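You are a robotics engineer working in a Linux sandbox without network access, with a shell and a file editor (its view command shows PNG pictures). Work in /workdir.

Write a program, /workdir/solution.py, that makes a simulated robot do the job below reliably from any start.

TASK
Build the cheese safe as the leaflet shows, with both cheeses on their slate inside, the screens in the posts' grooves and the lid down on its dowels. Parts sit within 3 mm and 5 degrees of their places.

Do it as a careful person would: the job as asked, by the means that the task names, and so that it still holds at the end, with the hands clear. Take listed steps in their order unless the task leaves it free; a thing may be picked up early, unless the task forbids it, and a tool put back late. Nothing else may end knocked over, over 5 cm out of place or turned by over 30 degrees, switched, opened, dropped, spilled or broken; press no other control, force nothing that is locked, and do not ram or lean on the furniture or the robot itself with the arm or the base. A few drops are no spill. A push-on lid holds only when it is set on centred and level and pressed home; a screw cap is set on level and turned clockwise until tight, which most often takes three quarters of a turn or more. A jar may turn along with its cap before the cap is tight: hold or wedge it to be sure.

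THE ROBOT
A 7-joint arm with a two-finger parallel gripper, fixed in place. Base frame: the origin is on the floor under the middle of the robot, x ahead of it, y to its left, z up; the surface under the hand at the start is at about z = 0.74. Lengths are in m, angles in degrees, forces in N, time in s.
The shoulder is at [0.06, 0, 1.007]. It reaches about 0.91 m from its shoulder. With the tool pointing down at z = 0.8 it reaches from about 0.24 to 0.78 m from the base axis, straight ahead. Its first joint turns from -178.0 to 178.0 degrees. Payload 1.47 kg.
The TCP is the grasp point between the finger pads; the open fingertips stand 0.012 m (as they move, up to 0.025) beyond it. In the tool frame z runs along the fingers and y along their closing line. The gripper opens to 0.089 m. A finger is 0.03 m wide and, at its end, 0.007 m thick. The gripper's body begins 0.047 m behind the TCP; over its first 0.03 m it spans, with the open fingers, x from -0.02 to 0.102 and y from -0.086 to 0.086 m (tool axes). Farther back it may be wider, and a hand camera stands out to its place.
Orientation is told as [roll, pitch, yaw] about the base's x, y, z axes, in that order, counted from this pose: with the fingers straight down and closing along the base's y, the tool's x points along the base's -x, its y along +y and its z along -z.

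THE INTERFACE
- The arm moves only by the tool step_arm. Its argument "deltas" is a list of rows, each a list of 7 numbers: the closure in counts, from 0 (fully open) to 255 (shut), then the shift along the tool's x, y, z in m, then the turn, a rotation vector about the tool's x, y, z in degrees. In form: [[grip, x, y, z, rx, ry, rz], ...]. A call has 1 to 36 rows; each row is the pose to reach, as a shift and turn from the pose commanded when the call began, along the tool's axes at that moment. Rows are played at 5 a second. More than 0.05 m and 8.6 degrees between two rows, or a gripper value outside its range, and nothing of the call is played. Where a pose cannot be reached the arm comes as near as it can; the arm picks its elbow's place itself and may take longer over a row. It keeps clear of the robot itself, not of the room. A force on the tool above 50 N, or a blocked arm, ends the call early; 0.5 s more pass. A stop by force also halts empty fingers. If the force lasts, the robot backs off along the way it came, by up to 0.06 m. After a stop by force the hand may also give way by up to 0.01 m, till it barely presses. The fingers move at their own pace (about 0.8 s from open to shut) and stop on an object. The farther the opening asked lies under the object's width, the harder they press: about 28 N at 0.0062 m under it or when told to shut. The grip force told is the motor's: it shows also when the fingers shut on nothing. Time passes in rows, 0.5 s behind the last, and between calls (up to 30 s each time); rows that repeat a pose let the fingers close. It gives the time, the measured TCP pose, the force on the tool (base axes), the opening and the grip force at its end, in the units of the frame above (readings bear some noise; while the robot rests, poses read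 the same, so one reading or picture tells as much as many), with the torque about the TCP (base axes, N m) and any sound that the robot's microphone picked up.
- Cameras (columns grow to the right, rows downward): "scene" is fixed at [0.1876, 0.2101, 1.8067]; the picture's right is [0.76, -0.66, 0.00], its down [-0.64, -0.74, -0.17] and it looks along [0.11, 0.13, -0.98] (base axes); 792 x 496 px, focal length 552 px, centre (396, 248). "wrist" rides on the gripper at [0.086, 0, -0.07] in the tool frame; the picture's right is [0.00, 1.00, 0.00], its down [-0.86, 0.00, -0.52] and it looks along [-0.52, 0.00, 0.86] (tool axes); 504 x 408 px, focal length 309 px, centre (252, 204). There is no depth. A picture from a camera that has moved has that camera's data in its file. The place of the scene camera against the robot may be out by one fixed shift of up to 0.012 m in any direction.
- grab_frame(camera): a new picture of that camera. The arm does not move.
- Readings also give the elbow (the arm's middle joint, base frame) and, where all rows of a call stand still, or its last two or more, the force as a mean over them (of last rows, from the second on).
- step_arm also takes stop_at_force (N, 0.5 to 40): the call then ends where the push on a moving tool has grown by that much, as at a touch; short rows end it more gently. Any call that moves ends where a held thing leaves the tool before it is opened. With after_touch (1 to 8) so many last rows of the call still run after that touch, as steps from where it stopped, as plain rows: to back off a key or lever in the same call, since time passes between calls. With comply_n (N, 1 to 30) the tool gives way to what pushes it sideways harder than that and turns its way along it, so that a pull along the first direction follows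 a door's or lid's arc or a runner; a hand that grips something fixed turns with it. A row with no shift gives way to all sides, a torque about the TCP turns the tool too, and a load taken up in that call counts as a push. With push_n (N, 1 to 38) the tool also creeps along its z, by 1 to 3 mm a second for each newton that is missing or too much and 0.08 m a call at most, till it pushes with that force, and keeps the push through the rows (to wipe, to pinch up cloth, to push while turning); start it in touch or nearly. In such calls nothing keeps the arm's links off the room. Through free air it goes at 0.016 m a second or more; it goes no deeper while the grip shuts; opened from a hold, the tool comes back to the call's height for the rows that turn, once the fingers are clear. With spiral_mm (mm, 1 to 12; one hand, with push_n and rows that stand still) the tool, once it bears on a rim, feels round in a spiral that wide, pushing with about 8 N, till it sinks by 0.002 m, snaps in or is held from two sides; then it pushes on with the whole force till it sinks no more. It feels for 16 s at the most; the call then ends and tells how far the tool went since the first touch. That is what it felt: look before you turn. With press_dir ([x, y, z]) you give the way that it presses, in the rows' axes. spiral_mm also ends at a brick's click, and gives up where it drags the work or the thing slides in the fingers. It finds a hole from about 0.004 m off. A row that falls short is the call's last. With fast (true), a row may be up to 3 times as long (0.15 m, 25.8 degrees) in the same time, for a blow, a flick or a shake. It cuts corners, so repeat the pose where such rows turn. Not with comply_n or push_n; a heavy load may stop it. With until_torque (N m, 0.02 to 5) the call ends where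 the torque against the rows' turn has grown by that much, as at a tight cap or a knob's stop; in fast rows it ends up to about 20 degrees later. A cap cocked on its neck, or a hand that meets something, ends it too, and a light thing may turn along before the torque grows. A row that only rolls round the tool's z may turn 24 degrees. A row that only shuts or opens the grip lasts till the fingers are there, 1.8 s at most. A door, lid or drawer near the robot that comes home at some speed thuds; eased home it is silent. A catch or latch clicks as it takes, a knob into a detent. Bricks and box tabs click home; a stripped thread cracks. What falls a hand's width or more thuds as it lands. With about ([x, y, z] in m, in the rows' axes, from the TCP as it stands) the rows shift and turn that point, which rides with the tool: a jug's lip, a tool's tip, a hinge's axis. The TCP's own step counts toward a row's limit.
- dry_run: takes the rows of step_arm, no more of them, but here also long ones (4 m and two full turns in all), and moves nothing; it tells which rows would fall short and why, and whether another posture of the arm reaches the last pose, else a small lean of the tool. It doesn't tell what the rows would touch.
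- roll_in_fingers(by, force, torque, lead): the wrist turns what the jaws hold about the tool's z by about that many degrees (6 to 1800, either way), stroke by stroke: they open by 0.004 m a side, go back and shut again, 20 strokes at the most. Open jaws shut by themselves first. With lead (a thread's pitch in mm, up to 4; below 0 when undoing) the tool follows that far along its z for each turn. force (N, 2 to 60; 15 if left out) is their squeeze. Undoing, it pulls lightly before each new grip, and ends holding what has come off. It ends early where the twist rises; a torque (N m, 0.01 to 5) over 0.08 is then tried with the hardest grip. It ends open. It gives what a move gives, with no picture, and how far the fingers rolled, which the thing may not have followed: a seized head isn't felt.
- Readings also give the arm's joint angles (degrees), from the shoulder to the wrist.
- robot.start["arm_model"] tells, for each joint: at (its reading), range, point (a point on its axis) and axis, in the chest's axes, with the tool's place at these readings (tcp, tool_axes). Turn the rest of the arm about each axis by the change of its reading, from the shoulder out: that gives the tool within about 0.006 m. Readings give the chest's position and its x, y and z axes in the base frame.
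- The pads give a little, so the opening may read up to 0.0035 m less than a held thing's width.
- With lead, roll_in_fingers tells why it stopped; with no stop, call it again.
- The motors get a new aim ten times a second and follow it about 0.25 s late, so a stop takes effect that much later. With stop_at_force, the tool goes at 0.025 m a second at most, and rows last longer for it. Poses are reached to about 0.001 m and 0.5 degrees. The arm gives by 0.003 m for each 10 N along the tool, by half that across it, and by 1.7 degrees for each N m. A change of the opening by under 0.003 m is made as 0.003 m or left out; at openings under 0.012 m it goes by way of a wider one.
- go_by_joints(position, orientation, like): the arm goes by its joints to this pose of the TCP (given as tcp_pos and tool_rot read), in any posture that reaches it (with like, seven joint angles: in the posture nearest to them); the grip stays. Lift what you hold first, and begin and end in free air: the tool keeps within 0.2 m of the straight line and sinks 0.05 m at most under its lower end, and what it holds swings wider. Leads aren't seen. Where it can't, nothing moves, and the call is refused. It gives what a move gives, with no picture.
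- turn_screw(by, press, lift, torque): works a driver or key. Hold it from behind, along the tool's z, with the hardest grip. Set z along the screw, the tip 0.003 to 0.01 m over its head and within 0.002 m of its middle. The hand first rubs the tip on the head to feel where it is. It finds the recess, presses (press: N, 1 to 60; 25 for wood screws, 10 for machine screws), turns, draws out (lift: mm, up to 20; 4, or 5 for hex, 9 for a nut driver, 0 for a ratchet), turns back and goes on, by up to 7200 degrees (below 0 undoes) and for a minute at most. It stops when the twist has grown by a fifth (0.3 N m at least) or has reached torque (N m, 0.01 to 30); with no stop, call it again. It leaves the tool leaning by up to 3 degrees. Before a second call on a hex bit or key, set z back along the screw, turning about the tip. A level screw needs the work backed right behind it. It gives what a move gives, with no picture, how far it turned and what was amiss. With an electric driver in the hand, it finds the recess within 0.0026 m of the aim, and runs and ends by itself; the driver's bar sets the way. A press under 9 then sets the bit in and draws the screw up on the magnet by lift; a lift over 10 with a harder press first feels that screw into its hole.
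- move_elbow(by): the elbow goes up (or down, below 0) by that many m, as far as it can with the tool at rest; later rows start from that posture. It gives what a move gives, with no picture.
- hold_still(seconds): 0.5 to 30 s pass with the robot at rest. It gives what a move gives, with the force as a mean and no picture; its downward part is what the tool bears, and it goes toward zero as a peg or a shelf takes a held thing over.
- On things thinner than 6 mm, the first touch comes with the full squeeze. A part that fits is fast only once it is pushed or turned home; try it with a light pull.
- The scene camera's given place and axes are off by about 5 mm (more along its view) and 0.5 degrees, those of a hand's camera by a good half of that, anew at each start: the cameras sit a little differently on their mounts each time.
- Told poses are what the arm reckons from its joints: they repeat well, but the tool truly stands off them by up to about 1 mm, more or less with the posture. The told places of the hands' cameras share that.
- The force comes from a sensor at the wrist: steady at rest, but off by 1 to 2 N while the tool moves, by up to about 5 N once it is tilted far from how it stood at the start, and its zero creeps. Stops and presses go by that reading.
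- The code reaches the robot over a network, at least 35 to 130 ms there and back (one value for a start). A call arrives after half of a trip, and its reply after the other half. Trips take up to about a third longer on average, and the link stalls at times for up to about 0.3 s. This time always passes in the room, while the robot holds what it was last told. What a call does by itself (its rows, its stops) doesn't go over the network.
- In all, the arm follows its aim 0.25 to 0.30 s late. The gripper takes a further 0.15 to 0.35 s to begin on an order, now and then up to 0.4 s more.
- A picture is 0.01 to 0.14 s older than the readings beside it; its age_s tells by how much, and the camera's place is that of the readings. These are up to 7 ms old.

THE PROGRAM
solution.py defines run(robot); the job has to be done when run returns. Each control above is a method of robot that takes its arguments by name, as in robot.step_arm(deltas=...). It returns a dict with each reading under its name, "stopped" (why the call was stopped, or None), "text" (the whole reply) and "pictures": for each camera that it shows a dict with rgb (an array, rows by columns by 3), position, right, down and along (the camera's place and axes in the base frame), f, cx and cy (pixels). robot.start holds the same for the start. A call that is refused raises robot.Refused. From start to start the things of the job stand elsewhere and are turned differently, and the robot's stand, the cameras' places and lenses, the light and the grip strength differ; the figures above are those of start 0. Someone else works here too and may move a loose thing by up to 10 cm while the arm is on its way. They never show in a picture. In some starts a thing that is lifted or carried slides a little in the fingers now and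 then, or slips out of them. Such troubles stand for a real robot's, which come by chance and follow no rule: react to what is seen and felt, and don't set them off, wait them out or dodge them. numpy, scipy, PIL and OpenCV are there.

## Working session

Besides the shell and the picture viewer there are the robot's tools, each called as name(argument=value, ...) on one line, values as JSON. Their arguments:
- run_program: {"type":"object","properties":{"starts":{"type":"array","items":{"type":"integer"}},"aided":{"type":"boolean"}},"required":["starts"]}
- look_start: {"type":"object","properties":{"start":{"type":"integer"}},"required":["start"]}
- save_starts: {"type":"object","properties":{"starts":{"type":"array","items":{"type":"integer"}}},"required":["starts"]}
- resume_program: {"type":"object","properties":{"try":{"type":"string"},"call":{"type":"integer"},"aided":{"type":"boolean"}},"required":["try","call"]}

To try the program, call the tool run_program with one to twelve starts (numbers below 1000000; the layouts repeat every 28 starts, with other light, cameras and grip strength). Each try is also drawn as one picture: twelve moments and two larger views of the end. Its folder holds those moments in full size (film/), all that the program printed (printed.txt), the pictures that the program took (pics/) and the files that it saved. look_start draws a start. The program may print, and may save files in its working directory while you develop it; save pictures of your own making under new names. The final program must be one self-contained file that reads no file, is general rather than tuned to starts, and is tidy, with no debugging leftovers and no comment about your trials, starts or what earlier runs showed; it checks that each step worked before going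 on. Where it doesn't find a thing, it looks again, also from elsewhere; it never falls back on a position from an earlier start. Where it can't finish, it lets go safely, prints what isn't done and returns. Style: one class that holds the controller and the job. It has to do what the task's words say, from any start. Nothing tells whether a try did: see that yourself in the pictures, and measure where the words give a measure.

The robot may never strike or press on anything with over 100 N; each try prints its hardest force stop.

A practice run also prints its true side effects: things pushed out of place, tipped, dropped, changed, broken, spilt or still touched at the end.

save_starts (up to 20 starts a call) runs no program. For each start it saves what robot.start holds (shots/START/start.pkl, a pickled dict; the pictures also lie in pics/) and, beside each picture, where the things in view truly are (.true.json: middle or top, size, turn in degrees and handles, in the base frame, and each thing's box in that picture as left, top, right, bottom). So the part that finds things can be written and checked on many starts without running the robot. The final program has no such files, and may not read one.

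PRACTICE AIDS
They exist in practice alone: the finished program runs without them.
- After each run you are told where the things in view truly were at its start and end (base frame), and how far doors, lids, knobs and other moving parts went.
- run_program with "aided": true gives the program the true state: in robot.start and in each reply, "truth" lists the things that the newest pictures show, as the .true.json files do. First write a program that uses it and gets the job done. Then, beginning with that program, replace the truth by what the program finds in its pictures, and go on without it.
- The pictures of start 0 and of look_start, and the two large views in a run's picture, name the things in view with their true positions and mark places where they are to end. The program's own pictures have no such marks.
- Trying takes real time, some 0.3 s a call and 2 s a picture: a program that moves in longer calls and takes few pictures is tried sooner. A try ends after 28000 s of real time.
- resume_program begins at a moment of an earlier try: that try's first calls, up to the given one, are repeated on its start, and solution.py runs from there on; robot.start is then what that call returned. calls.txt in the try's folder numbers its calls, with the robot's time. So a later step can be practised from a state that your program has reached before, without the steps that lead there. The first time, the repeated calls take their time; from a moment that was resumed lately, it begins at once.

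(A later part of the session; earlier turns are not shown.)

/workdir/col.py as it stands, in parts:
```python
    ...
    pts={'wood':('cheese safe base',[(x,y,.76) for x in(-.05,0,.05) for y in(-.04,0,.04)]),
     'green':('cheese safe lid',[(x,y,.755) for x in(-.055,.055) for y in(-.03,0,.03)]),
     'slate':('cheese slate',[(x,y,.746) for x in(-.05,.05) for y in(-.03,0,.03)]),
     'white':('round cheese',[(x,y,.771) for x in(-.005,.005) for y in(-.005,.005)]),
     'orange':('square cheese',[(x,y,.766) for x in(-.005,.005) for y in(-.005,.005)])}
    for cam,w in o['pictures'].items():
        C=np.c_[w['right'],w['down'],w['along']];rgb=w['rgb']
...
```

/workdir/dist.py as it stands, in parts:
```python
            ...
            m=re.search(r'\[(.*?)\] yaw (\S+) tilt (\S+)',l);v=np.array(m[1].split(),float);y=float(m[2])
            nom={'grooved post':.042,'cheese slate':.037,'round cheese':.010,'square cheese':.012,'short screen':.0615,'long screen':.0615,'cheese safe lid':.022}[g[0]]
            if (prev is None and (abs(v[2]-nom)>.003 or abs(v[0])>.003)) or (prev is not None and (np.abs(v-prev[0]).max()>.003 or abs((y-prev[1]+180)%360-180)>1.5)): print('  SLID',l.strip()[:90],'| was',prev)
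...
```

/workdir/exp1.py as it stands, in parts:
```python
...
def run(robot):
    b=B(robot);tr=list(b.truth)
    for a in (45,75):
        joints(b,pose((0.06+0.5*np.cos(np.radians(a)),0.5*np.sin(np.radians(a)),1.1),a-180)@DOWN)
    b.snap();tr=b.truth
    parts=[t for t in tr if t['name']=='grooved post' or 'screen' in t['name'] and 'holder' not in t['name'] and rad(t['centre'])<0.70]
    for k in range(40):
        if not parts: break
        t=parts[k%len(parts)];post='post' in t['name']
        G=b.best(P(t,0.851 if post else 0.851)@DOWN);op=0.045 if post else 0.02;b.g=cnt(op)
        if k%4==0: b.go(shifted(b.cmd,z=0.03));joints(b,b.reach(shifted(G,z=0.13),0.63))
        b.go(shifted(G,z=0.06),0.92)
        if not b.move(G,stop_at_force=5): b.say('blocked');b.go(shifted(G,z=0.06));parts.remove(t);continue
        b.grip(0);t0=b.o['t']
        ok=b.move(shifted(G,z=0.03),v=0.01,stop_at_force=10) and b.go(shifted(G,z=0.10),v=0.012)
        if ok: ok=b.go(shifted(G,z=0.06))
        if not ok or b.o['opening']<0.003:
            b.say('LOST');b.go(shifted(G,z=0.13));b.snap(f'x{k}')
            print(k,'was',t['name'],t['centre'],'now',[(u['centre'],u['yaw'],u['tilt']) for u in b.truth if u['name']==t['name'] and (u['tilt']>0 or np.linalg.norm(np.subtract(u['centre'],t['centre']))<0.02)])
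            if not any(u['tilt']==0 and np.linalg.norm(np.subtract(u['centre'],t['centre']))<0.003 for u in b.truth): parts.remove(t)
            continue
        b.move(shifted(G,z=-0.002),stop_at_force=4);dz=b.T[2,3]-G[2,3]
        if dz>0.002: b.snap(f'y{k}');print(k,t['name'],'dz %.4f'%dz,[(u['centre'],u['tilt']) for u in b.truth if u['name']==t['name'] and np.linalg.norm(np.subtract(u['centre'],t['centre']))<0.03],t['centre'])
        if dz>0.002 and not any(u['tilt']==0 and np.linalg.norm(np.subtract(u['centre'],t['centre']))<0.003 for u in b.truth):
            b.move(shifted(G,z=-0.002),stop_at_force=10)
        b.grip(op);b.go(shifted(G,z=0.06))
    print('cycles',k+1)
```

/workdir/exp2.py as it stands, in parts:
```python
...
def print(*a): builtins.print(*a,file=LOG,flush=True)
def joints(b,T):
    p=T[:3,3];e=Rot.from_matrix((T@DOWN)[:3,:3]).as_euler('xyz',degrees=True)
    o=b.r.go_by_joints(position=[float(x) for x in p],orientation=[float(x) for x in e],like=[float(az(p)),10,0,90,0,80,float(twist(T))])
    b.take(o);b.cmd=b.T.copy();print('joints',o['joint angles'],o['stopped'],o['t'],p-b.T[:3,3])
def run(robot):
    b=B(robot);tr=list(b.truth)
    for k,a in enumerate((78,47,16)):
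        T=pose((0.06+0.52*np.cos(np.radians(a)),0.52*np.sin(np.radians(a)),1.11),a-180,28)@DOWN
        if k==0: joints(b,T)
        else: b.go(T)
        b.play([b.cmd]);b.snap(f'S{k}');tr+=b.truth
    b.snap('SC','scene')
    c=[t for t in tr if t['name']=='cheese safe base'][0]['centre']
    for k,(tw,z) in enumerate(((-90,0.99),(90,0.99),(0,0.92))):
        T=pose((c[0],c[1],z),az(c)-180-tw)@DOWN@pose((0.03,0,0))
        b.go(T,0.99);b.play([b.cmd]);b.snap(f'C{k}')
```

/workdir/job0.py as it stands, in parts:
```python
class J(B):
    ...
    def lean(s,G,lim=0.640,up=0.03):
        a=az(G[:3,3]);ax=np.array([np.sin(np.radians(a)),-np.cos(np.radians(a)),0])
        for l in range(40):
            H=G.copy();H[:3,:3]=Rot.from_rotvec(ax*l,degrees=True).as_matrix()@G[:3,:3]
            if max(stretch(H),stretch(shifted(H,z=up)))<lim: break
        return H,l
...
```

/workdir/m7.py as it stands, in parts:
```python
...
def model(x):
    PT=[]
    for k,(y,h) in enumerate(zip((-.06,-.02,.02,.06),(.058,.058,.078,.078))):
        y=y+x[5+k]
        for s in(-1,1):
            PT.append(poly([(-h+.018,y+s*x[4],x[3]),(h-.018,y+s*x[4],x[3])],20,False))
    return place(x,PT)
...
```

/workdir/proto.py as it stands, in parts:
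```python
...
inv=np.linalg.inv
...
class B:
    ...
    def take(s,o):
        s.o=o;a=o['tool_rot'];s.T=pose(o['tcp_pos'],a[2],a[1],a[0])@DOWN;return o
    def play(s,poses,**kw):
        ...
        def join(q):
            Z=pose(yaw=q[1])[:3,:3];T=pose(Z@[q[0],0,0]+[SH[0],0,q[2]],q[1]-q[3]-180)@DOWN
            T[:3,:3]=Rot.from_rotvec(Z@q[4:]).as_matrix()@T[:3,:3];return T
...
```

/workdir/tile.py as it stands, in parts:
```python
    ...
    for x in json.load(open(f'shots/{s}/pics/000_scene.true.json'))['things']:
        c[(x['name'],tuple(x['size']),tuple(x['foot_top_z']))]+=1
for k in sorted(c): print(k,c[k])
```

View /workdir/v/c.jpg

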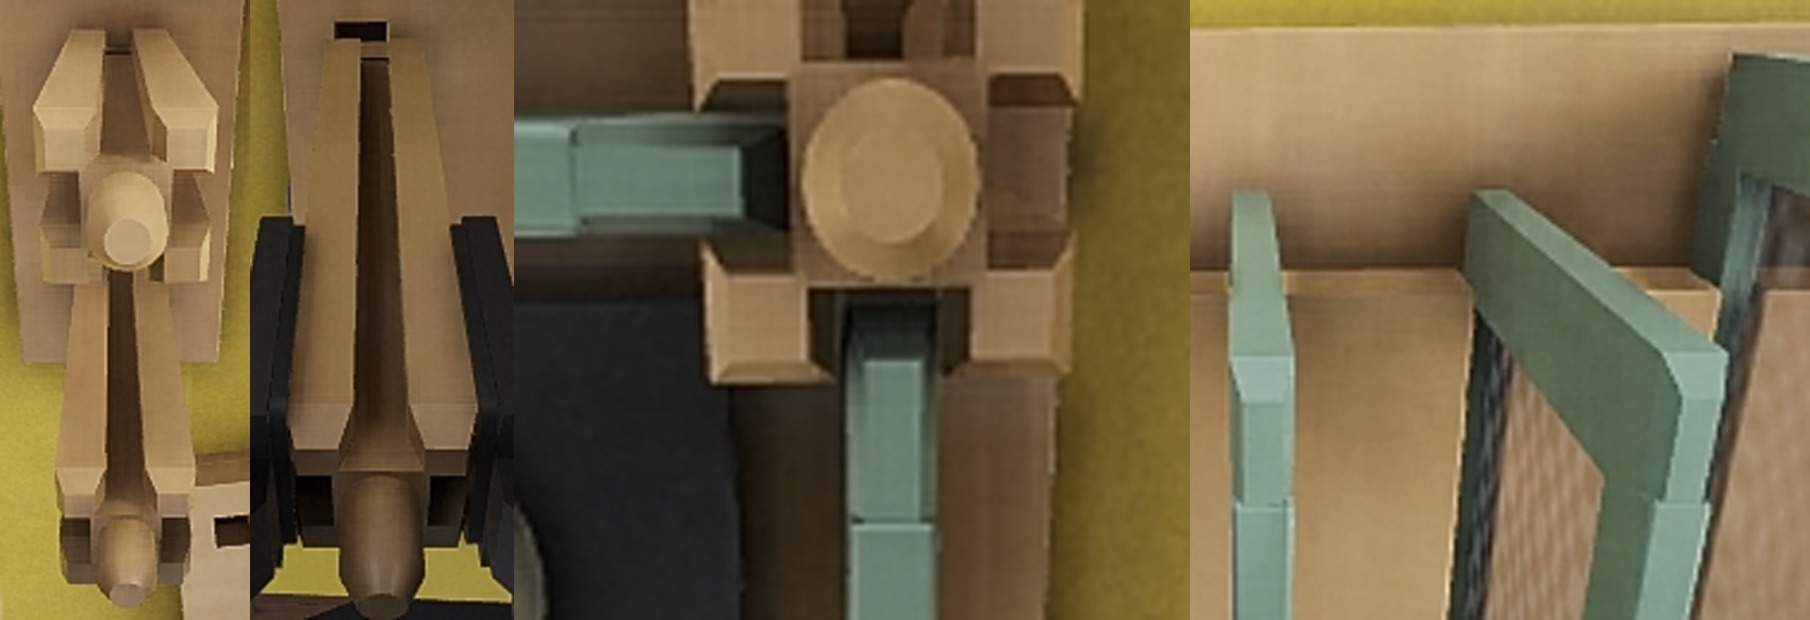

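View /workdir/v/c2.jpg

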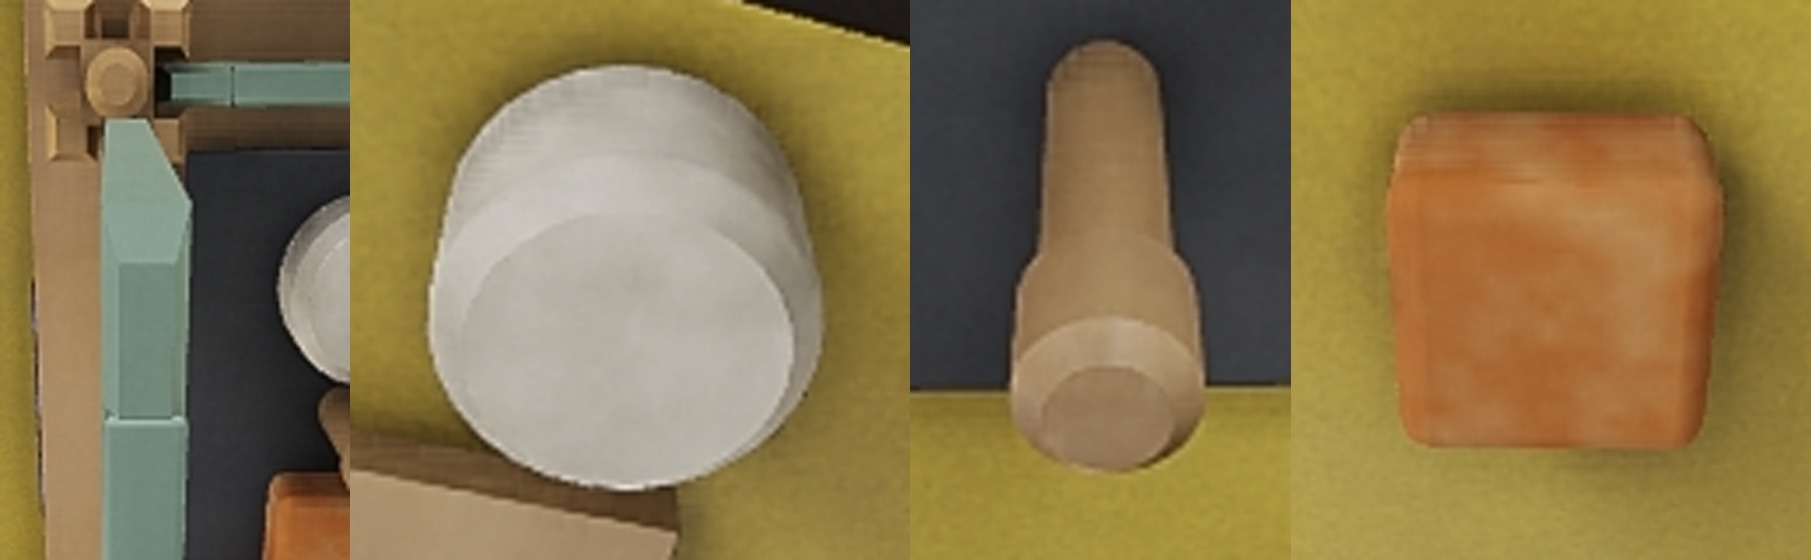

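```bash
mkdir -p /workdir/src && cd /workdir && cat > src/a_head.py <<'EOF'
"""Builds the cheese safe: posts, slate, cheeses, screens and lid, in the leaflet's order.

Every part is found by laying a shape model over the wrist camera's pictures: first by its
colours, then by its edges. Poses are 4x4 matrices in the robot's base frame.
"""
from types import SimpleNamespace

import cv2
import numpy as np
from numpy.linalg import inv, norm
from scipy.ndimage import gaussian_filter1d, maximum_filter1d
from scipy.spatial import ConvexHull
from scipy.spatial.transform import Rotation

TABLE = 0.74
SHOULDER = np.array([0.06, 0.0, 1.007])
FULL_OPENING = 0.0889
DOWN = np.diag([-1.0, 1.0, -1.0, 1.0])
CORNERS = np.array([(1, 1), (-1, 1), (-1, -1), (1, -1)])


# ---------------------------------------------------------------- poses

def pose(x=0.0, y=0.0, z=0.0, yaw=0.0, pitch=0.0, roll=0.0):
    T = np.eye(4)
    T[:3, :3] = Rotation.from_euler("xyz", [roll, pitch, yaw], degrees=True).as_matrix()
    T[:3, 3] = x, y, z
    return T


def motion(steps):
    """Poses from rows of a shift (m) and a rotation vector (degrees)."""
    steps = np.asarray(steps, float)
    T = np.tile(np.eye(4), steps.shape[:-1] + (1, 1))
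    T[..., :3, :3] = Rotation.from_rotvec(steps[..., 3:], degrees=True).as_matrix()
    T[..., :3, 3] = steps[..., :3]
    return T


def step_between(A, B):
    """Shift and rotation vector, in the axes of A, that lead from A to B."""
    D = inv(A) @ B
    return np.r_[D[:3, 3], Rotation.from_matrix(D[:3, :3]).as_rotvec(degrees=True)]


def apply(T, points):
    return points @ np.swapaxes(T[..., :3, :3], -1, -2) + T[..., None, :3, 3]


def raised(T, by):
    return pose(z=by) @ T


def at_height(T, z):
    return raised(T, z - T[2, 3])


def wrap(angle, period=360):
    return (angle + period / 2) % period - period / 2


def azimuth(T):
    return np.degrees(np.arctan2(T[1, 3], T[0, 3] - SHOULDER[0]))


def radius(T):
    return np.hypot(T[0, 3] - SHOULDER[0], T[1, 3])


def heading(T):
    return np.degrees(np.arctan2(-T[0, 1], T[1, 1]))


def distance(A, B):
    return norm(A[:3, 3] - B[:3, 3])


def tilt(T):
    return np.degrees(np.arccos(min(1.0, abs(T[2, 2]))))


def twist(T):
    """Angle of the last joint for this pose of the tool."""
    return wrap(azimuth(T) - heading(T) - 180)


def stretch(T):
    """How far upper arm and forearm must span for this pose of the tool."""
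    d = T[:3, 3] - 0.247 * T[:3, 2] - SHOULDER
    along = d @ T[:3, 2]
    return np.hypot(along, norm(d - along * T[:3, 2]) - 0.076)


def polar(r, bearing, z, roll=0.0, lean=0.0):
    """Tool pose by distance and bearing from the arm's axis, last joint and outward lean."""
    return pose(SHOULDER[0], yaw=bearing) @ pose(r, 0, z, pitch=-lean) @ pose(yaw=-roll - 180) @ DOWN

EOF
cat > src/b_shapes.py <<'EOF'

# ---------------------------------------------------------------- shapes

YELLOW, WOOD, GREEN, GREY, WHITE, ORANGE, BLUE, DARK, FLOOR = range(9)
MESH = None


def ring(z, *size, at=(0.0, 0.0), count=24):
    """Points of a level circle (one size) or the corners of a level rectangle (two half sizes)."""
    angles = np.arange(count) * 2 * np.pi / count
    xy = size[0] * np.c_[np.cos(angles), np.sin(angles)] if len(size) == 1 else CORNERS * size
    return np.c_[xy + at, np.full(len(xy), z)]


def along(a, b, spacing):
    count = max(1, int(norm(np.subtract(b, a)) / spacing))
    return a + np.outer((np.arange(count) + 0.5) / count, np.subtract(b, a))


def outline(corners, spacing):
    return np.vstack([along(a, b, spacing) for a, b in zip(corners, np.roll(corners, -1, 0))])


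def block(colour, z0, z1, *size, at=(0.0, 0.0)):
    return colour, ring(z0, *size, at=at), ring(z1, *size, at=at)


def shape(solids, probes, holes=(), spacing=0.003):
    """A part made of convex solids, with the points of its edges and its colour probes.

    A solid is a colour and the rings that span it; a hole is a ring in a wooden top face.
    A probe is a colour, a weight (below 0: that colour must not be seen) and its points.
    """
    hulls = [(colour, ConvexHull(np.vstack(rings))) for colour, *rings in solids]
    planes = [np.unique(hull.equations.round(6), axis=0) for _, hull in hulls]
    rows = []

    def add_edge(a, b, first, second, colour, own):
        points = along(a, b, spacing)
        for k, (other, _) in enumerate(hulls):
            if k != own and other == colour:
                points = points[(points @ planes[k][:, :3].T + planes[k][:, 3]).max(1) > 2e-4]
        rows.extend(np.r_[p, (b - a) / norm(b - a), first, second, colour] for p in points)

    for own, (colour, hull) in enumerate(hulls):
        normals = hull.equations[:, :3]
        for i, neighbours in enumerate(hull.neighbors):
            for j in neighbours:
                if colour is not MESH and i < j and normals[i] @ normals[j] < 0.9999:
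                    a, b = hull.points[np.intersect1d(hull.simplices[i], hull.simplices[j])]
                    add_edge(a, b, normals[i], normals[j], colour, own)
    for rim in holes:
        for a, b in zip(rim, np.roll(rim, -1, 0)):
            inward = rim.mean(0) - (a + b) / 2
            for p in along(a, b, spacing / 2):
                rows.append(np.r_[p, (b - a) / norm(b - a), 0, 0, 1, 0.001 * inward / norm(inward) - (0, 0, 1), WOOD])
    rows = np.array(rows)
    return SimpleNamespace(
        points=rows[:, :3], tangents=rows[:, 3:6], faces=rows[:, 6:12].reshape(-1, 2, 3),
        colours=rows[:, 12].astype(int), planes=np.vstack(planes),
        first_planes=np.cumsum([0] + [len(p) for p in planes[:-1]]),
        corners=np.vstack([hull.points for _, hull in hulls]), probes=probes)


def board_probes(half_x, half_y, z, colour, margin=0.007):
    """The colour just inside a board's outline, and none of it just outside."""
    return [(colour, 1, outline(ring(z, half_x - margin, half_y - margin), 0.02)),
            (colour, -1, outline(ring(z / 2, half_x + 1.5 * margin, half_y + 1.5 * margin), 0.02))]


SOCKETS = CORNERS * (0.085, 0.065)
HOLDER_SOCKETS = [(x, 0.0) for x in (-0.087, -0.029, 0.029, 0.087)]
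RACK_SLOTS = (-0.06, -0.02, 0.02, 0.06)
BOARD = 0.02
POST_BODY, POST_TOP, TENON = 0.116, 0.1275, 0.012
SCREEN_HEIGHT, RACK_FLOOR, RACK_TOP = 0.114, 0.008, 0.028
SLATE_THICKNESS = 0.006


def base_shape():
    return shape(
        [block(WOOD, 0, BOARD, 0.108, 0.088)],
        board_probes(0.108, 0.088, BOARD, WOOD) + [
            (WOOD, 1, outline(ring(BOARD, 0.055, 0.035), 0.02)),
            (WOOD, -0.5, ring(BOARD, 0.085, 0.065))],
        [ring(BOARD, 0.0073, 0.0073, at=at) for at in SOCKETS], 0.004)


def holder_shape():
    stems = np.vstack([along((*at, 0.04), (*at, 0.135), 0.016) for at in HOLDER_SOCKETS])
    return shape(
        [block(WOOD, 0, BOARD, 0.115, 0.032)],
        board_probes(0.115, 0.032, BOARD, WOOD) + [(WOOD, 1, stems)],
        [ring(BOARD, 0.0073, 0.0073, at=at) for at in HOLDER_SOCKETS])


def post_shape():
    """The origin is at the shoulder, where the tenon begins."""
    ribs = [(WOOD, ring(0, 0.00425, 0.00425, at=c * 0.00775), ring(0.108, 0.00425, 0.00425, at=c * 0.00775),
             ring(POST_BODY, 0.003, 0.003, at=c * 0.008)) for c in CORNERS]
    return shape(
        ribs + [block(WOOD, 0, POST_BODY, 0.006, 0.006),
                (WOOD, ring(POST_BODY, 0.005), ring(0.122, 0.005), ring(POST_TOP, 0.0028)),
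                (WOOD, ring(0, 0.007, 0.007), ring(-0.008, 0.007, 0.007), ring(-TENON, 0.005, 0.005))],
        [(WOOD, 1, np.vstack([along((*c * 0.007, 0.005), (*c * 0.007, 0.115), 0.012) for c in CORNERS])),
         (WOOD, -1, np.vstack([along((*c * 0.02, 0.005), (*c * 0.02, 0.115), 0.012) for c in CORNERS]))])


def screen_shape(half):
    rail, top, middle = 0.016, SCREEN_HEIGHT, half - 0.008
    stiles = [(GREEN, ring(0, 0.007, 0.002, at=at), ring(0.005, 0.008, 0.003, at=at),
               ring(top - 0.005, 0.008, 0.003, at=at), ring(top, 0.007, 0.002, at=at))
              for at in ((-middle, 0), (middle, 0))]
    frame = np.array([(-middle, 0, 0.03), (-middle, 0, top - 0.006), (middle, 0, top - 0.006), (middle, 0, 0.03)])
    return shape(
        stiles + [block(GREEN, 0, rail, half - rail, 0.003), block(GREEN, top - rail, top, half - rail, 0.003),
                  block(MESH, rail, top - rail, half - rail, 0.0003)],
        [(GREEN, 1, np.vstack([along(a, b, 0.012) for a, b in zip(frame, frame[1:])])),
         (GREEN, -0.5, np.vstack([along((x, 0, 0.06), (x, 0, top), 0.012) for x in (-half - 0.01, half + 0.01)]))])


def rack_shape(screens):
    walls = [block(WOOD, RACK_FLOOR, RACK_TOP, 0.045, half, at=(0, y))
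             for y, half in ((-0.07175, 0.00825), (-0.04, 0.0165), (0, 0.0165), (0.04, 0.0165), (0.07175, 0.00825))]
    probes = [(colour, weight / 2, points + (0, y, RACK_FLOOR))
              for y, screen in zip(RACK_SLOTS, screens) for colour, weight, points in screen.probes]
    return shape([block(WOOD, 0, RACK_FLOOR, 0.082, 0.080)] + walls,
                 probes + [(YELLOW, -0.5, outline(ring(RACK_FLOOR, 0.076, 0.074), 0.02))])


def slate_shape():
    return shape(
        [block(GREY, 0, SLATE_THICKNESS, 0.068, 0.047), block(WOOD, SLATE_THICKNESS, 0.05, 0.007),
         (WOOD, ring(0.048, 0.007), ring(0.051, 0.009), ring(0.068, 0.009), ring(0.071, 0.006))],
        board_probes(0.068, 0.047, SLATE_THICKNESS, GREY, 0.006) + [(WOOD, 0.7, along((0, 0, 0.02), (0, 0, 0.07), 0.01))])


def cheese_probes(colour, z, inside, outside):
    return [(colour, 1, np.vstack([inside, inside * (0.4, 0.4, 1)])),
            (colour, -0.7, outside), (YELLOW, 0.3, outside * (1, 1, 0) + (0, 0, z))]


def round_shape():
    return shape([(WHITE, ring(0, 0.019), ring(0.003, 0.022), ring(0.028, 0.022), ring(0.031, 0.019))],
                 cheese_probes(WHITE, 0.015, ring(0.02, 0.017, count=12), ring(0.015, 0.034, count=16)))


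def square_shape():
    def section(z, half):
        return np.vstack([ring(z, half, half - 0.003), ring(z, half - 0.003, half)])
    return shape([(ORANGE, section(0, 0.019), section(0.003, 0.021), section(0.023, 0.021), section(0.026, 0.019))],
                 cheese_probes(ORANGE, 0.013, outline(ring(0.018, 0.017, 0.017), 0.008),
                               outline(ring(0.013, 0.029, 0.029), 0.011)))


def lid_shape():
    return shape(
        [block(WOOD, 0, 0.010, 0.108, 0.088), (GREEN, ring(0.010, 0.074, 0.054), ring(0.018, 0.04, 0.02)),
         (WOOD, ring(0.018, 0.015), ring(0.042, 0.015), ring(0.044, 0.013))],
        board_probes(0.108, 0.088, 0.010, WOOD) + [
            (GREEN, 1.5, outline(ring(0.012, 0.067, 0.047), 0.02)), (WOOD, 1, outline(ring(0.010, 0.081, 0.061), 0.02))],
        [ring(0.010, 0.006, at=at, count=12) for at in SOCKETS], 0.004)


def finger_corners(opening, side):
    """Points that span one finger and its linkage, in the tool's frame."""
    gap = opening / 2
    tip = 0.026 - 0.013 * (opening / FULL_OPENING) ** 2
    levels = ((tip, gap + 0.009), (0.0, gap + 0.019), (-0.02, gap + 0.03), (-0.04, max(gap + 0.045, 0.07)))
    return np.array([(x, side * y, z) for x in (-0.016, 0.016) for z, outer in levels for y in (gap - 0.0005, outer)])

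EOF
cat > src/c_vision.py <<'EOF'

# ---------------------------------------------------------------- pictures

# Mean and spread of log(R/G), log(G/B) and log(G), with the table's own colour as the reference.
PALETTE = np.array([
    (0.00, 0.00, 0.00, 0.045, 0.20, 0.40),
    (0.17, -0.60, -0.20, 0.070, 0.12, 0.50),
    (-0.33, -0.82, -0.20, 0.100, 0.10, 0.50),
    (-0.10, -1.06, -0.90, 0.050, 0.09, 0.35),
    (-0.07, -0.94, 0.10, 0.035, 0.06, 0.30),
    (0.40, -0.25, -0.35, 0.110, 0.17, 0.35),
    (-0.30, -1.70, -1.10, 0.200, 0.25, 0.60),
    (0.10, -0.70, -2.00, 0.250, 0.35, 0.35),
    (0.20, -0.82, -1.10, 0.090, 0.08, 0.35)])


def colour_features(rgb):
    log = np.log(cv2.GaussianBlur(rgb.astype(np.float32), (0, 0), 0.8) + 6)
    return np.dstack([log[..., 0] - log[..., 1], log[..., 1] - log[..., 2], log[..., 1]])


def colour_shares(rgb):
    """For each pixel, how likely it is to show each colour of the palette."""
    features = colour_features(rgb)
    table = (features[..., 1] > 0.62) & (features[..., 0] < 0.2) & (features[..., 2] > 4)
    features -= np.median(features[table], 0) if table.mean() > 0.02 else np.float32((0.09, 0.95, 5.05))
    cost = (((features[..., None, :] - PALETTE[:, :3]) / PALETTE[:, 3:]) ** 2).sum(-1)
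    likelihood = (1 + cost / 8) ** -5.5 / PALETTE[:, 3:].prod(1)
    return (likelihood / (likelihood.sum(-1, keepdims=True) + 0.5)).astype(np.float32)


def project(view, points):
    local = (points - view.camera[:3, 3]) @ view.camera[:3, :3]
    return local[..., :2] / np.maximum(local[..., 2:], 0.005) * view.focal + view.centre


def make_view(picture, tool, opening, correction):
    """A picture with its camera's pose, its colours and the pixels that the fingers leave free."""
    camera = pose(*picture["position"])
    axes = np.c_[picture["right"], picture["down"], picture["along"]]
    camera[:3, :3] = Rotation.from_matrix(axes).as_matrix()
    view = SimpleNamespace(
        told=camera, camera=camera @ correction, tool=tool, focal=picture["f"],
        centre=np.array([picture["cx"], picture["cy"]]) - 0.5,
        tones=np.sqrt(picture["rgb"].astype(np.float32)), shares=colour_shares(picture["rgb"]))
    view.free = np.pad(np.ones(np.subtract(view.tones.shape[:2], 4), np.uint8), 2)
    for side in (-1, 1):
        pixels = project(view, apply(tool, finger_corners(opening, side)))
        cv2.fillConvexPoly(view.free, cv2.convexHull(pixels.round().astype(np.int32)), 0)
    return view


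def pixel_index(view, pixels):
    rows, columns = view.free.shape
    return (np.clip(pixels[..., 1] + 0.5, 0, rows - 1).astype(int),
            np.clip(pixels[..., 0] + 0.5, 0, columns - 1).astype(int))


def colour_score(model, poses, views):
    """How well the colours in the views agree with the part at each of the poses (1 at best)."""
    total = 0
    for colour, weight, points in model.probes:
        world, agree, seen = apply(poses, points), 0, 0
        for view in views:
            index = pixel_index(view, project(view, world))
            share, free = view.shares[..., colour][index], view.free[index]
            agree, seen = agree + free * (share if weight > 0 else 1 - share), seen + free
        total += abs(weight) * np.log(0.05 + ((agree + 0.04) / (seen + 0.1)).mean(-1))
    return np.exp(total / sum(abs(weight) for _, weight, _ in model.probes))


def evolve(score, candidates, spread, rng, rounds=7):
    """The best row that a random search finds, starting from the candidates."""
    for k in range(rounds):
        best = candidates[np.argsort(-score(candidates))[:max(6, 60 >> k)]]
        jitter = rng.normal(size=(900, len(spread))) * spread * 0.65 ** k
        candidates = np.vstack([best, best[rng.integers(len(best), size=len(jitter))] + jitter])
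    return candidates[np.argmax(score(candidates))]


def search(model, T, views, span, rng, count=6000):
    """The pose within the span around T whose colours fit best, and its score."""
    def score(steps):
        return np.concatenate([colour_score(model, T @ motion(part), views)
                               for part in np.array_split(steps, len(steps) // 4000 + 1)])
    span = np.asarray(span, float)
    spread = np.minimum(span / 2, [0.008] * 3 + [8] * 3)
    best = evolve(score, rng.uniform(-1, 1, (count, 6)) * span, spread, rng)
    return T @ motion(best), score(best[None])[0]


def hidden(points, eye, model, T):
    """Which of the points the part at T hides from the eye."""
    back = inv(T)
    near = apply(back, points) @ model.planes[:, :3].T + model.planes[:, 3] + 2e-4
    far = apply(back, eye[None]) @ model.planes[:, :3].T + model.planes[:, 3] + 2e-4
    crossing = near / (near - far + 1e-12)
    enter = np.maximum.reduceat(np.where(near > far, crossing, 0), model.first_planes, 1)
    leave = np.minimum.reduceat(np.where(near > far, 1, crossing), model.first_planes, 1)
    return (leave > np.maximum(enter, 0)).any(1)


REACH_PX = np.arange(-20, 20.1, 0.5)


def edge_evidence(model, T, view, others):
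    """The part's visible edge points, and how much the picture looks like that edge at each offset."""
    eye = view.camera[:3, 3]
    points = apply(T, model.points)
    faces = model.faces @ T[:3, :3].T
    facing = (faces * (eye - points)[:, None]).sum(-1)
    rim = facing[:, 0] * facing[:, 1] < 0
    crease = (facing.min(1) > 0.1 * norm(eye - points, axis=1)) & ((faces[:, 0] * faces[:, 1]).sum(1) < 0.8)
    pixels = project(view, points)
    keep = np.flatnonzero((rim | crease) & (view.free[pixel_index(view, pixels)] > 0))
    for other, where in [(model, T), *others]:
        keep = keep[~hidden(points[keep], eye, other, where)]
    tangents = model.tangents[keep] @ T[:3, :3].T
    across = np.cross(tangents, points[keep] - eye)
    usable = norm(across, axis=1) > 0.15 * norm(points[keep] - eye, axis=1)
    keep, across = keep[usable], across[usable]
    if len(keep) < 8:
        return None
    across *= np.where((across * faces[keep].sum(1)).sum(1) < 0, -1, 1)[:, None]
    normals = (across @ view.camera[:3, :3])[:, :2]
    normals /= norm(normals, axis=1, keepdims=True)
    lines = (pixels[keep, None] + normals[:, None] * REACH_PX[:, None]).astype(np.float32)
    sideways = (normals[:, None, ::-1] * (1, -1)).astype(np.float32)
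    tones = sum(cv2.remap(view.tones, lines + k * sideways, None, cv2.INTER_LINEAR) for k in (-1, 0, 1)) / 3
    contrast = gaussian_filter1d(norm(np.roll(tones, -2, 1) - np.roll(tones, 2, 1), axis=2), 1.0, axis=1)
    index = pixel_index(view, lines)
    own = view.shares[index + (model.colours[keep, None],)]
    inner, outer = np.roll(own, 4, 1), np.roll(own, -4, 1)
    fitting = (0.3 + 0.7 * inner) * np.where(rim[keep, None], 1 - 0.4 * outer, 0.2 + 0.4 * outer)
    peaks = (contrast == maximum_filter1d(contrast, 5, axis=1)) & (contrast > 0.25) & (view.free[index] > 0)
    peaks[:, :5] = peaks[:, -5:] = False
    before, after = np.roll(contrast, 1, 1), np.roll(contrast, -1, 1)
    offsets = REACH_PX + 0.25 * (after - before) / np.maximum(2 * contrast - before - after, 1e-6)
    return SimpleNamespace(view=view, points=model.points[keep], pixels=pixels[keep], normals=normals, rim=rim[keep],
                           strength=peaks * fitting * contrast / (contrast + 0.8), offsets=offsets)


def sensitivity(edges, T, frame):
    """Pixels that each edge point moves along its normal per m and degree of a step in the frame."""
    view, points = edges.view, apply(T, edges.points)
    local = apply(inv(view.camera), points)
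    slope = np.c_[edges.normals, -(edges.normals * local[:, :2]).sum(1) / local[:, 2]] * view.focal / local[:, 2:]
    slope = slope @ view.camera[:3, :3].T @ frame[:3, :3]
    return np.c_[slope, np.radians(np.cross(apply(inv(frame), points), slope))]


def nearest_edges(edges, T, window):
    """Offset from each edge point at T to the best picture edge within the window, and its weight."""
    moved = ((project(edges.view, apply(T, edges.points)) - edges.pixels) * edges.normals).sum(1)
    gaps = edges.offsets - moved[:, None]
    weights = edges.strength / (1 + (gaps / window) ** 2) ** 2
    pick = np.arange(len(gaps)), weights.argmax(1)
    return gaps[pick], weights[pick]


def solve(rows, gaps, weights, spread, so_far):
    """Weighted least-squares step, with the whole step held to the given spread."""
    rows = rows * spread
    prior = np.divide(so_far, spread, out=np.zeros(len(spread)), where=spread > 0)
    return spread * np.linalg.solve(rows.T @ (rows * weights[:, None]) + np.eye(len(spread)),
                                    rows.T @ (weights * gaps) - prior)


def fit(model, start, views, spread, rng, others=(), frame=None):
    """Lays the part's edges on the pictures' edges. Gives the pose and the share of edges found.

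    The spread tells how far the pose may be off along and about the frame's axes.
    """
    frame = start if frame is None else frame
    spread, step = np.asarray(spread, float), np.zeros(6)
    T = start
    for scale in (1.0, 0.4, 0.0):
        found = [e for e in (edge_evidence(model, T, view, others) for view in views) if e]
        if not found:
            return start, 0.0
        rows = np.vstack([sensitivity(e, T, frame) for e in found])
        if scale:
            blurred = gaussian_filter1d(np.vstack([e.strength for e in found]), 1.5 + 1.5 * scale, axis=1)

            def score(steps):
                index = np.clip(2 * (steps @ rows.T - REACH_PX[0]) + 0.5, 0, len(REACH_PX) - 1).astype(int)
                strain = (((step + steps) / np.maximum(spread, 1e-9)) ** 2).sum(1)
                return blurred[np.arange(len(rows)), index].mean(1) / (1 + 0.02 * strain)
            step = step + evolve(score, rng.normal(size=(1500, 6)) * spread * scale, spread * scale / 3, rng, 4)
        for window in (2.0, 1.5, 1.0, 1.0, 1.0):
            T = frame @ motion(step) @ inv(frame) @ start
            gaps, weights = np.hstack([nearest_edges(e, T, window) for e in found])
            step = step + solve(rows, gaps, weights, spread, step)
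        T = frame @ motion(step) @ inv(frame) @ start
    rim = np.concatenate([e.rim for e in found])
    return T, float(((abs(gaps) < 1.2) & (weights > 0.08))[rim].sum() / (rim.sum() + 5))


def camera_correction(model, T, views, rng, others=()):
    """The error in the wrist camera's told place, from views of one part lying on the table."""
    found = []
    for view in views:
        own, share = fit(model, T, [view], (0.005, 0.005, 0.003, 0.3, 0.3, 1), rng, others)
        if share > 0.5:
            found.append(edge_evidence(model, own, view, others))
            gaps, found[-1].weights = nearest_edges(found[-1], own, 1.0)
            found[-1].targets = found[-1].pixels + found[-1].normals * gaps[:, None]
    spread = np.array([0.01, 0.01, 0, 0, 0, 2] + [0.004] * 3 + [0.4] * 3)
    step = np.zeros(12)
    for _ in range(6 if found else 0):
        now = T @ motion(step[:6])
        for e in found:
            e.view.camera = e.view.told @ motion(step[6:])
        rows = np.vstack([np.c_[sensitivity(e, now, now), -sensitivity(e, now, e.view.camera)] for e in found])
        gaps = np.concatenate([((e.targets - project(e.view, apply(now, e.points))) * e.normals).sum(1) for e in found])
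        step += solve(rows, gaps, np.concatenate([e.weights for e in found]), spread, step)
    return motion(step[6:]), T @ motion(step[:6]), len(found)

EOF
cat > dev.py <<'EOF'
import pickle,glob,time,sys,os
exec(''.join(open(f'/workdir/src/{n}.py').read() for n in ('a_head','b_shapes','c_vision')))
np.set_printoptions(precision=4,suppress=True,linewidth=170)
rng=np.random.default_rng(0)
SHORT,LONG=screen_shape(0.058),screen_shape(0.078)
M={'cheese safe base':base_shape(),'grooved post':post_shape(),'short screen':SHORT,'long screen':LONG,'cheese slate':slate_shape(),
   'round cheese':round_shape(),'square cheese':square_shape(),'cheese safe lid':lid_shape(),'post holder':holder_shape(),'screen holder':rack_shape([SHORT,SHORT,LONG,LONG])}
def tpose(t):
    z=t['foot_top_z'][0]
    if t['name']=='grooved post': z=t['centre'][2]-0.058
    return pose(*t['centre'][:2],z,t['yaw'])
def load(f,corr=np.eye(4)):
    o=pickle.load(open(f,'rb'));r=o['reading'];a=r['tool_rot']
    pic=list(o['pictures'].values())[0]
    v=make_view(pic,pose(*r['tcp_pos'],a[2],a[1],a[0])@DOWN,r['opening'],corr)
    v.rgb=pic['rgb'];v.truth=[t for t in o.get('truth',[]) if t['name'] in M];v.name=f;v.reading=r
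    return v
def overlay(v,items,others=(),size=700,crop=True,pad=10):
    es=[edge_evidence(m,T,v,[o for o in list(others)+list(items) if o[1] is not T]) for m,T in items];es=[e for e in es if e]
    if not es: return np.zeros((50,50,3),np.uint8)
    uv=np.vstack([e.pixels for e in es]);H,W=v.free.shape
    lo=np.clip(uv.min(0)-pad,0,[W-20,H-20]).astype(int) if crop else np.array([0,0]);hi=np.clip(uv.max(0)+pad,20,[W,H]).astype(int) if crop else np.array([W,H])
    s=size/(hi-lo).max()
    im=cv2.resize(v.rgb[lo[1]:hi[1],lo[0]:hi[0],::-1],None,fx=s,fy=s,interpolation=cv2.INTER_CUBIC)
    for c in cv2.findContours(v.free,cv2.RETR_LIST,cv2.CHAIN_APPROX_SIMPLE)[0]: cv2.polylines(im,[((c[:,0]-lo+.5)*s).astype(np.int32)],True,(255,128,0),1)
    for e in es:
        for p,r in zip((e.pixels-lo+.5)*s-.5,e.rim): cv2.circle(im,(int(round(p[0])),int(round(p[1]))),1,(255,0,255) if r else (255,255,0),-1)
    return im
def sheet(ims,name,cols=3):
    h=max(i.shape[0] for i in ims); w=max(i.shape[1] for i in ims)
    if len(ims)<=cols: cv2.imwrite(name,np.hstack([cv2.copyMakeBorder(i,0,h-i.shape[0],0,4,0) for i in ims]),[1,92]);return
    ims=[cv2.copyMakeBorder(i,0,h-i.shape[0],0,w-i.shape[1],0) for i in ims]
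    while len(ims)%cols: ims.append(ims[0]*0)
    cv2.imwrite(name,np.vstack([np.hstack(ims[i:i+cols]) for i in range(0,len(ims),cols)]),[1,92])
COL=np.array([(0,220,220),(90,140,200),(80,200,80),(120,100,100),(255,255,255),(0,100,255),(255,0,0),(0,0,0),(40,40,110)])
def classes(v): return (v.shares@COL+(1-v.shares.sum(-1))[...,None]*np.array([255,0,255])).astype(np.uint8)
def T1(v,name): return tpose([t for t in v.truth if t['name']==name][0])
def err(A,B,sym=180):
    d=step_between(A,B);return np.r_[d[:3]*1000,d[3:5],wrap(d[5],sym)].round(2)
EOF
cat > t1.py <<'EOF'
from dev import *
print({k:(len(m.points),len(m.planes)) for k,m in M.items()})
for d in sorted(glob.glob('runs/013*')):
    vs=[load(f'{d}/{n}.pkl') for n in ('S0','S1','S2','S3'[:0] or 'C0','C1','C2')]
    B=T1(vs[3],'cheese safe base');t=time.time()
    C,T,n=camera_correction(M['cheese safe base'],B,vs,rng)
    print(d,n,err(np.eye(4),C),err(B,T),'true mount',err(np.eye(4),inv(vs[3].tool)@vs[3].camera)[:3],round(time.time()-t,1))
    for v in vs[1:]:
        T2,q=fit(M['cheese safe base'],T,[v],(.002,.002,0,0,0,1),rng);print('    ',err(T,T2)[[0,1,5]],round(q,2),end='')
    print()
sheet([classes(load(f'runs/013_start{s}/S{k}.pkl')) for s in (14,15,16) for k in range(3)],'v/m.jpg')
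EOF
python t1.py
```

```text
{'cheese safe base': (524, 6), 'grooved post': (680, 106), 'short screen': (584, 46), 'long screen': (688, 46), 'cheese slate': (888, 106), 'round cheese': (336, 74), 'square cheese': (256, 26), 'cheese safe lid': (924, 62), 'post holder': (556, 6), 'screen holder': (882, 36)}
runs/013_start14 6 [ 1.59  2.61  4.24  0.22 -0.06 -0.11] [-0.4  -0.39  0.    0.    0.    0.52] true mount [ 82.41   0.91 -67.47] 0.4
     [ 0.06  0.12 -0.01] 0.96     [-0.57 -0.24  0.25] 0.54     [-0.23  0.09  0.02] 0.96     [ 0.07  0.21 -0.04] 0.96     [ 0.09 -0.11 -0.01] 0.97
runs/013_start15 6 [-1.49  1.1  -2.88 -0.09 -0.15 -0.06] [-1.15 -0.19  0.    0.    0.    0.28] true mount [ 87.64  -1.92 -72.88] 0.4
     [-0.04  0.04 -0.04] 0.97     [-0.14  0.04  0.04] 0.94     [ 0.08  0.09 -0.03] 0.89     [ 0.08 -0.07 -0.03] 0.97     [-0.01 -0.04  0.01] 0.97
runs/013_start16 6 [ 4.87  1.41 -4.88  0.21  0.28 -0.46] [-0.59 -0.32  0.    0.    0.    0.25] true mount [ 88.16   4.29 -74.65] 0.2
     [ 0.24 -0.56 -0.03] 0.93     [-0.23  0.45  0.1 ] 0.85     [0.07 0.07 0.02] 0.96     [ 0.07 -0.16 -0.04] 0.93     [-0.08  0.02 -0.01] 0.98
runs/013_start17 6 [-0.62 -0.58  4.01 -0.09 -0.15 -0.07] [0.01 0.19 0.   0.   0.   0.08] true mount [ 85.03  -1.53 -66.27] 0.2
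     [ 0.18 -0.07 -0.05] 0.79     [ 0.03 -0.1   0.09] 0.79     [0.05 0.03 0.  ] 0.96     [ 0.02 -0.02  0.01] 0.98     [-0.02  0.09 -0.01] 0.94
runs/013_start18 6 [ 1.45  0.6  -2.76 -0.16  0.04  0.02] [-0.42 -0.22  0.    0.    0.   -0.39] true mount [ 87.81   0.93 -72.37] 0.2
     [-0.05  0.03 -0.04] 0.98     [-0.12 -0.41 -0.12] 0.83     [-0.02  0.01  0.01] 0.87     [ 0.01  0.02 -0.  ] 0.94     [ 0.02 -0.01  0.  ] 0.98
runs/013_start19 6 [ 2.15  5.41 -5.35  0.    0.08  0.13] [0.02 0.31 0.   0.   0.   0.  ] true mount [ 86.09   1.55 -76.43] 0.3
     [-0.04  0.16 -0.02] 0.98     [-0.14 -0.05 -0.05] 0.78     [0.08 0.13 0.04] 0.9     [ 0.12 -0.04 -0.  ] 0.88     [-0.07 -0.04  0.  ] 0.98
runs/013_start20 6 [-0.61  2.85 -0.88  0.23  0.08  0.06] [ 0.84  0.01  0.    0.    0.   -0.33] true mount [ 85.03  -0.92 -71.93] 0.2
     [ 1.23 -2.02 -0.03] 0.9     [-0.15  9.3   0.95] 0.88     [-0.36 -0.07 -0.04] 0.96     [-0.25 -0.06  0.01] 0.91     [-0.59  0.3  -0.11] 0.9
runs/013_start21 6 [-0.2   3.9   4.88 -0.06 -0.19 -0.29] [ 0.06 -0.08  0.    0.    0.    0.32] true mount [ 80.93  -0.81 -67.84] 0.2
     [ 0.08  0.01 -0.01] 0.96     [-0.01  0.14  0.05] 0.91     [-0.16  0.03  0.03] 0.96     [0.01 0.13 0.  ] 0.96     [ 0.05 -0.08 -0.01] 0.97
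runs/013_start22 6 [ 3.66  0.21 -1.05 -0.14 -0.17  0.29] [ 0.17 -0.2   0.    0.    0.   -0.02] true mount [ 87.17   2.95 -70.71] 0.2
     [-0.52  0.85 -0.09] 0.94     [-0.59 -2.4   0.11] 0.57     [-0.19  0.19 -0.01] 0.95     [0.31 0.22 0.01] 0.95     [-0.01 -0.27  0.  ] 0.96
runs/013_start23 6 [ 0.21  2.06 -0.96  0.28  0.34  0.17] [-0.74 -0.12  0.    0.    0.    0.08] true mount [ 85.41  -0.41 -71.53] 0.4
     [ 0.82 -1.13 -0.05] 0.79     [-0.02 -2.02 -0.54] 0.64     [0.02 0.01 0.02] 0.97     [-0.05 -0.09  0.01] 0.92     [-0.23  0.15 -0.01] 0.98
```

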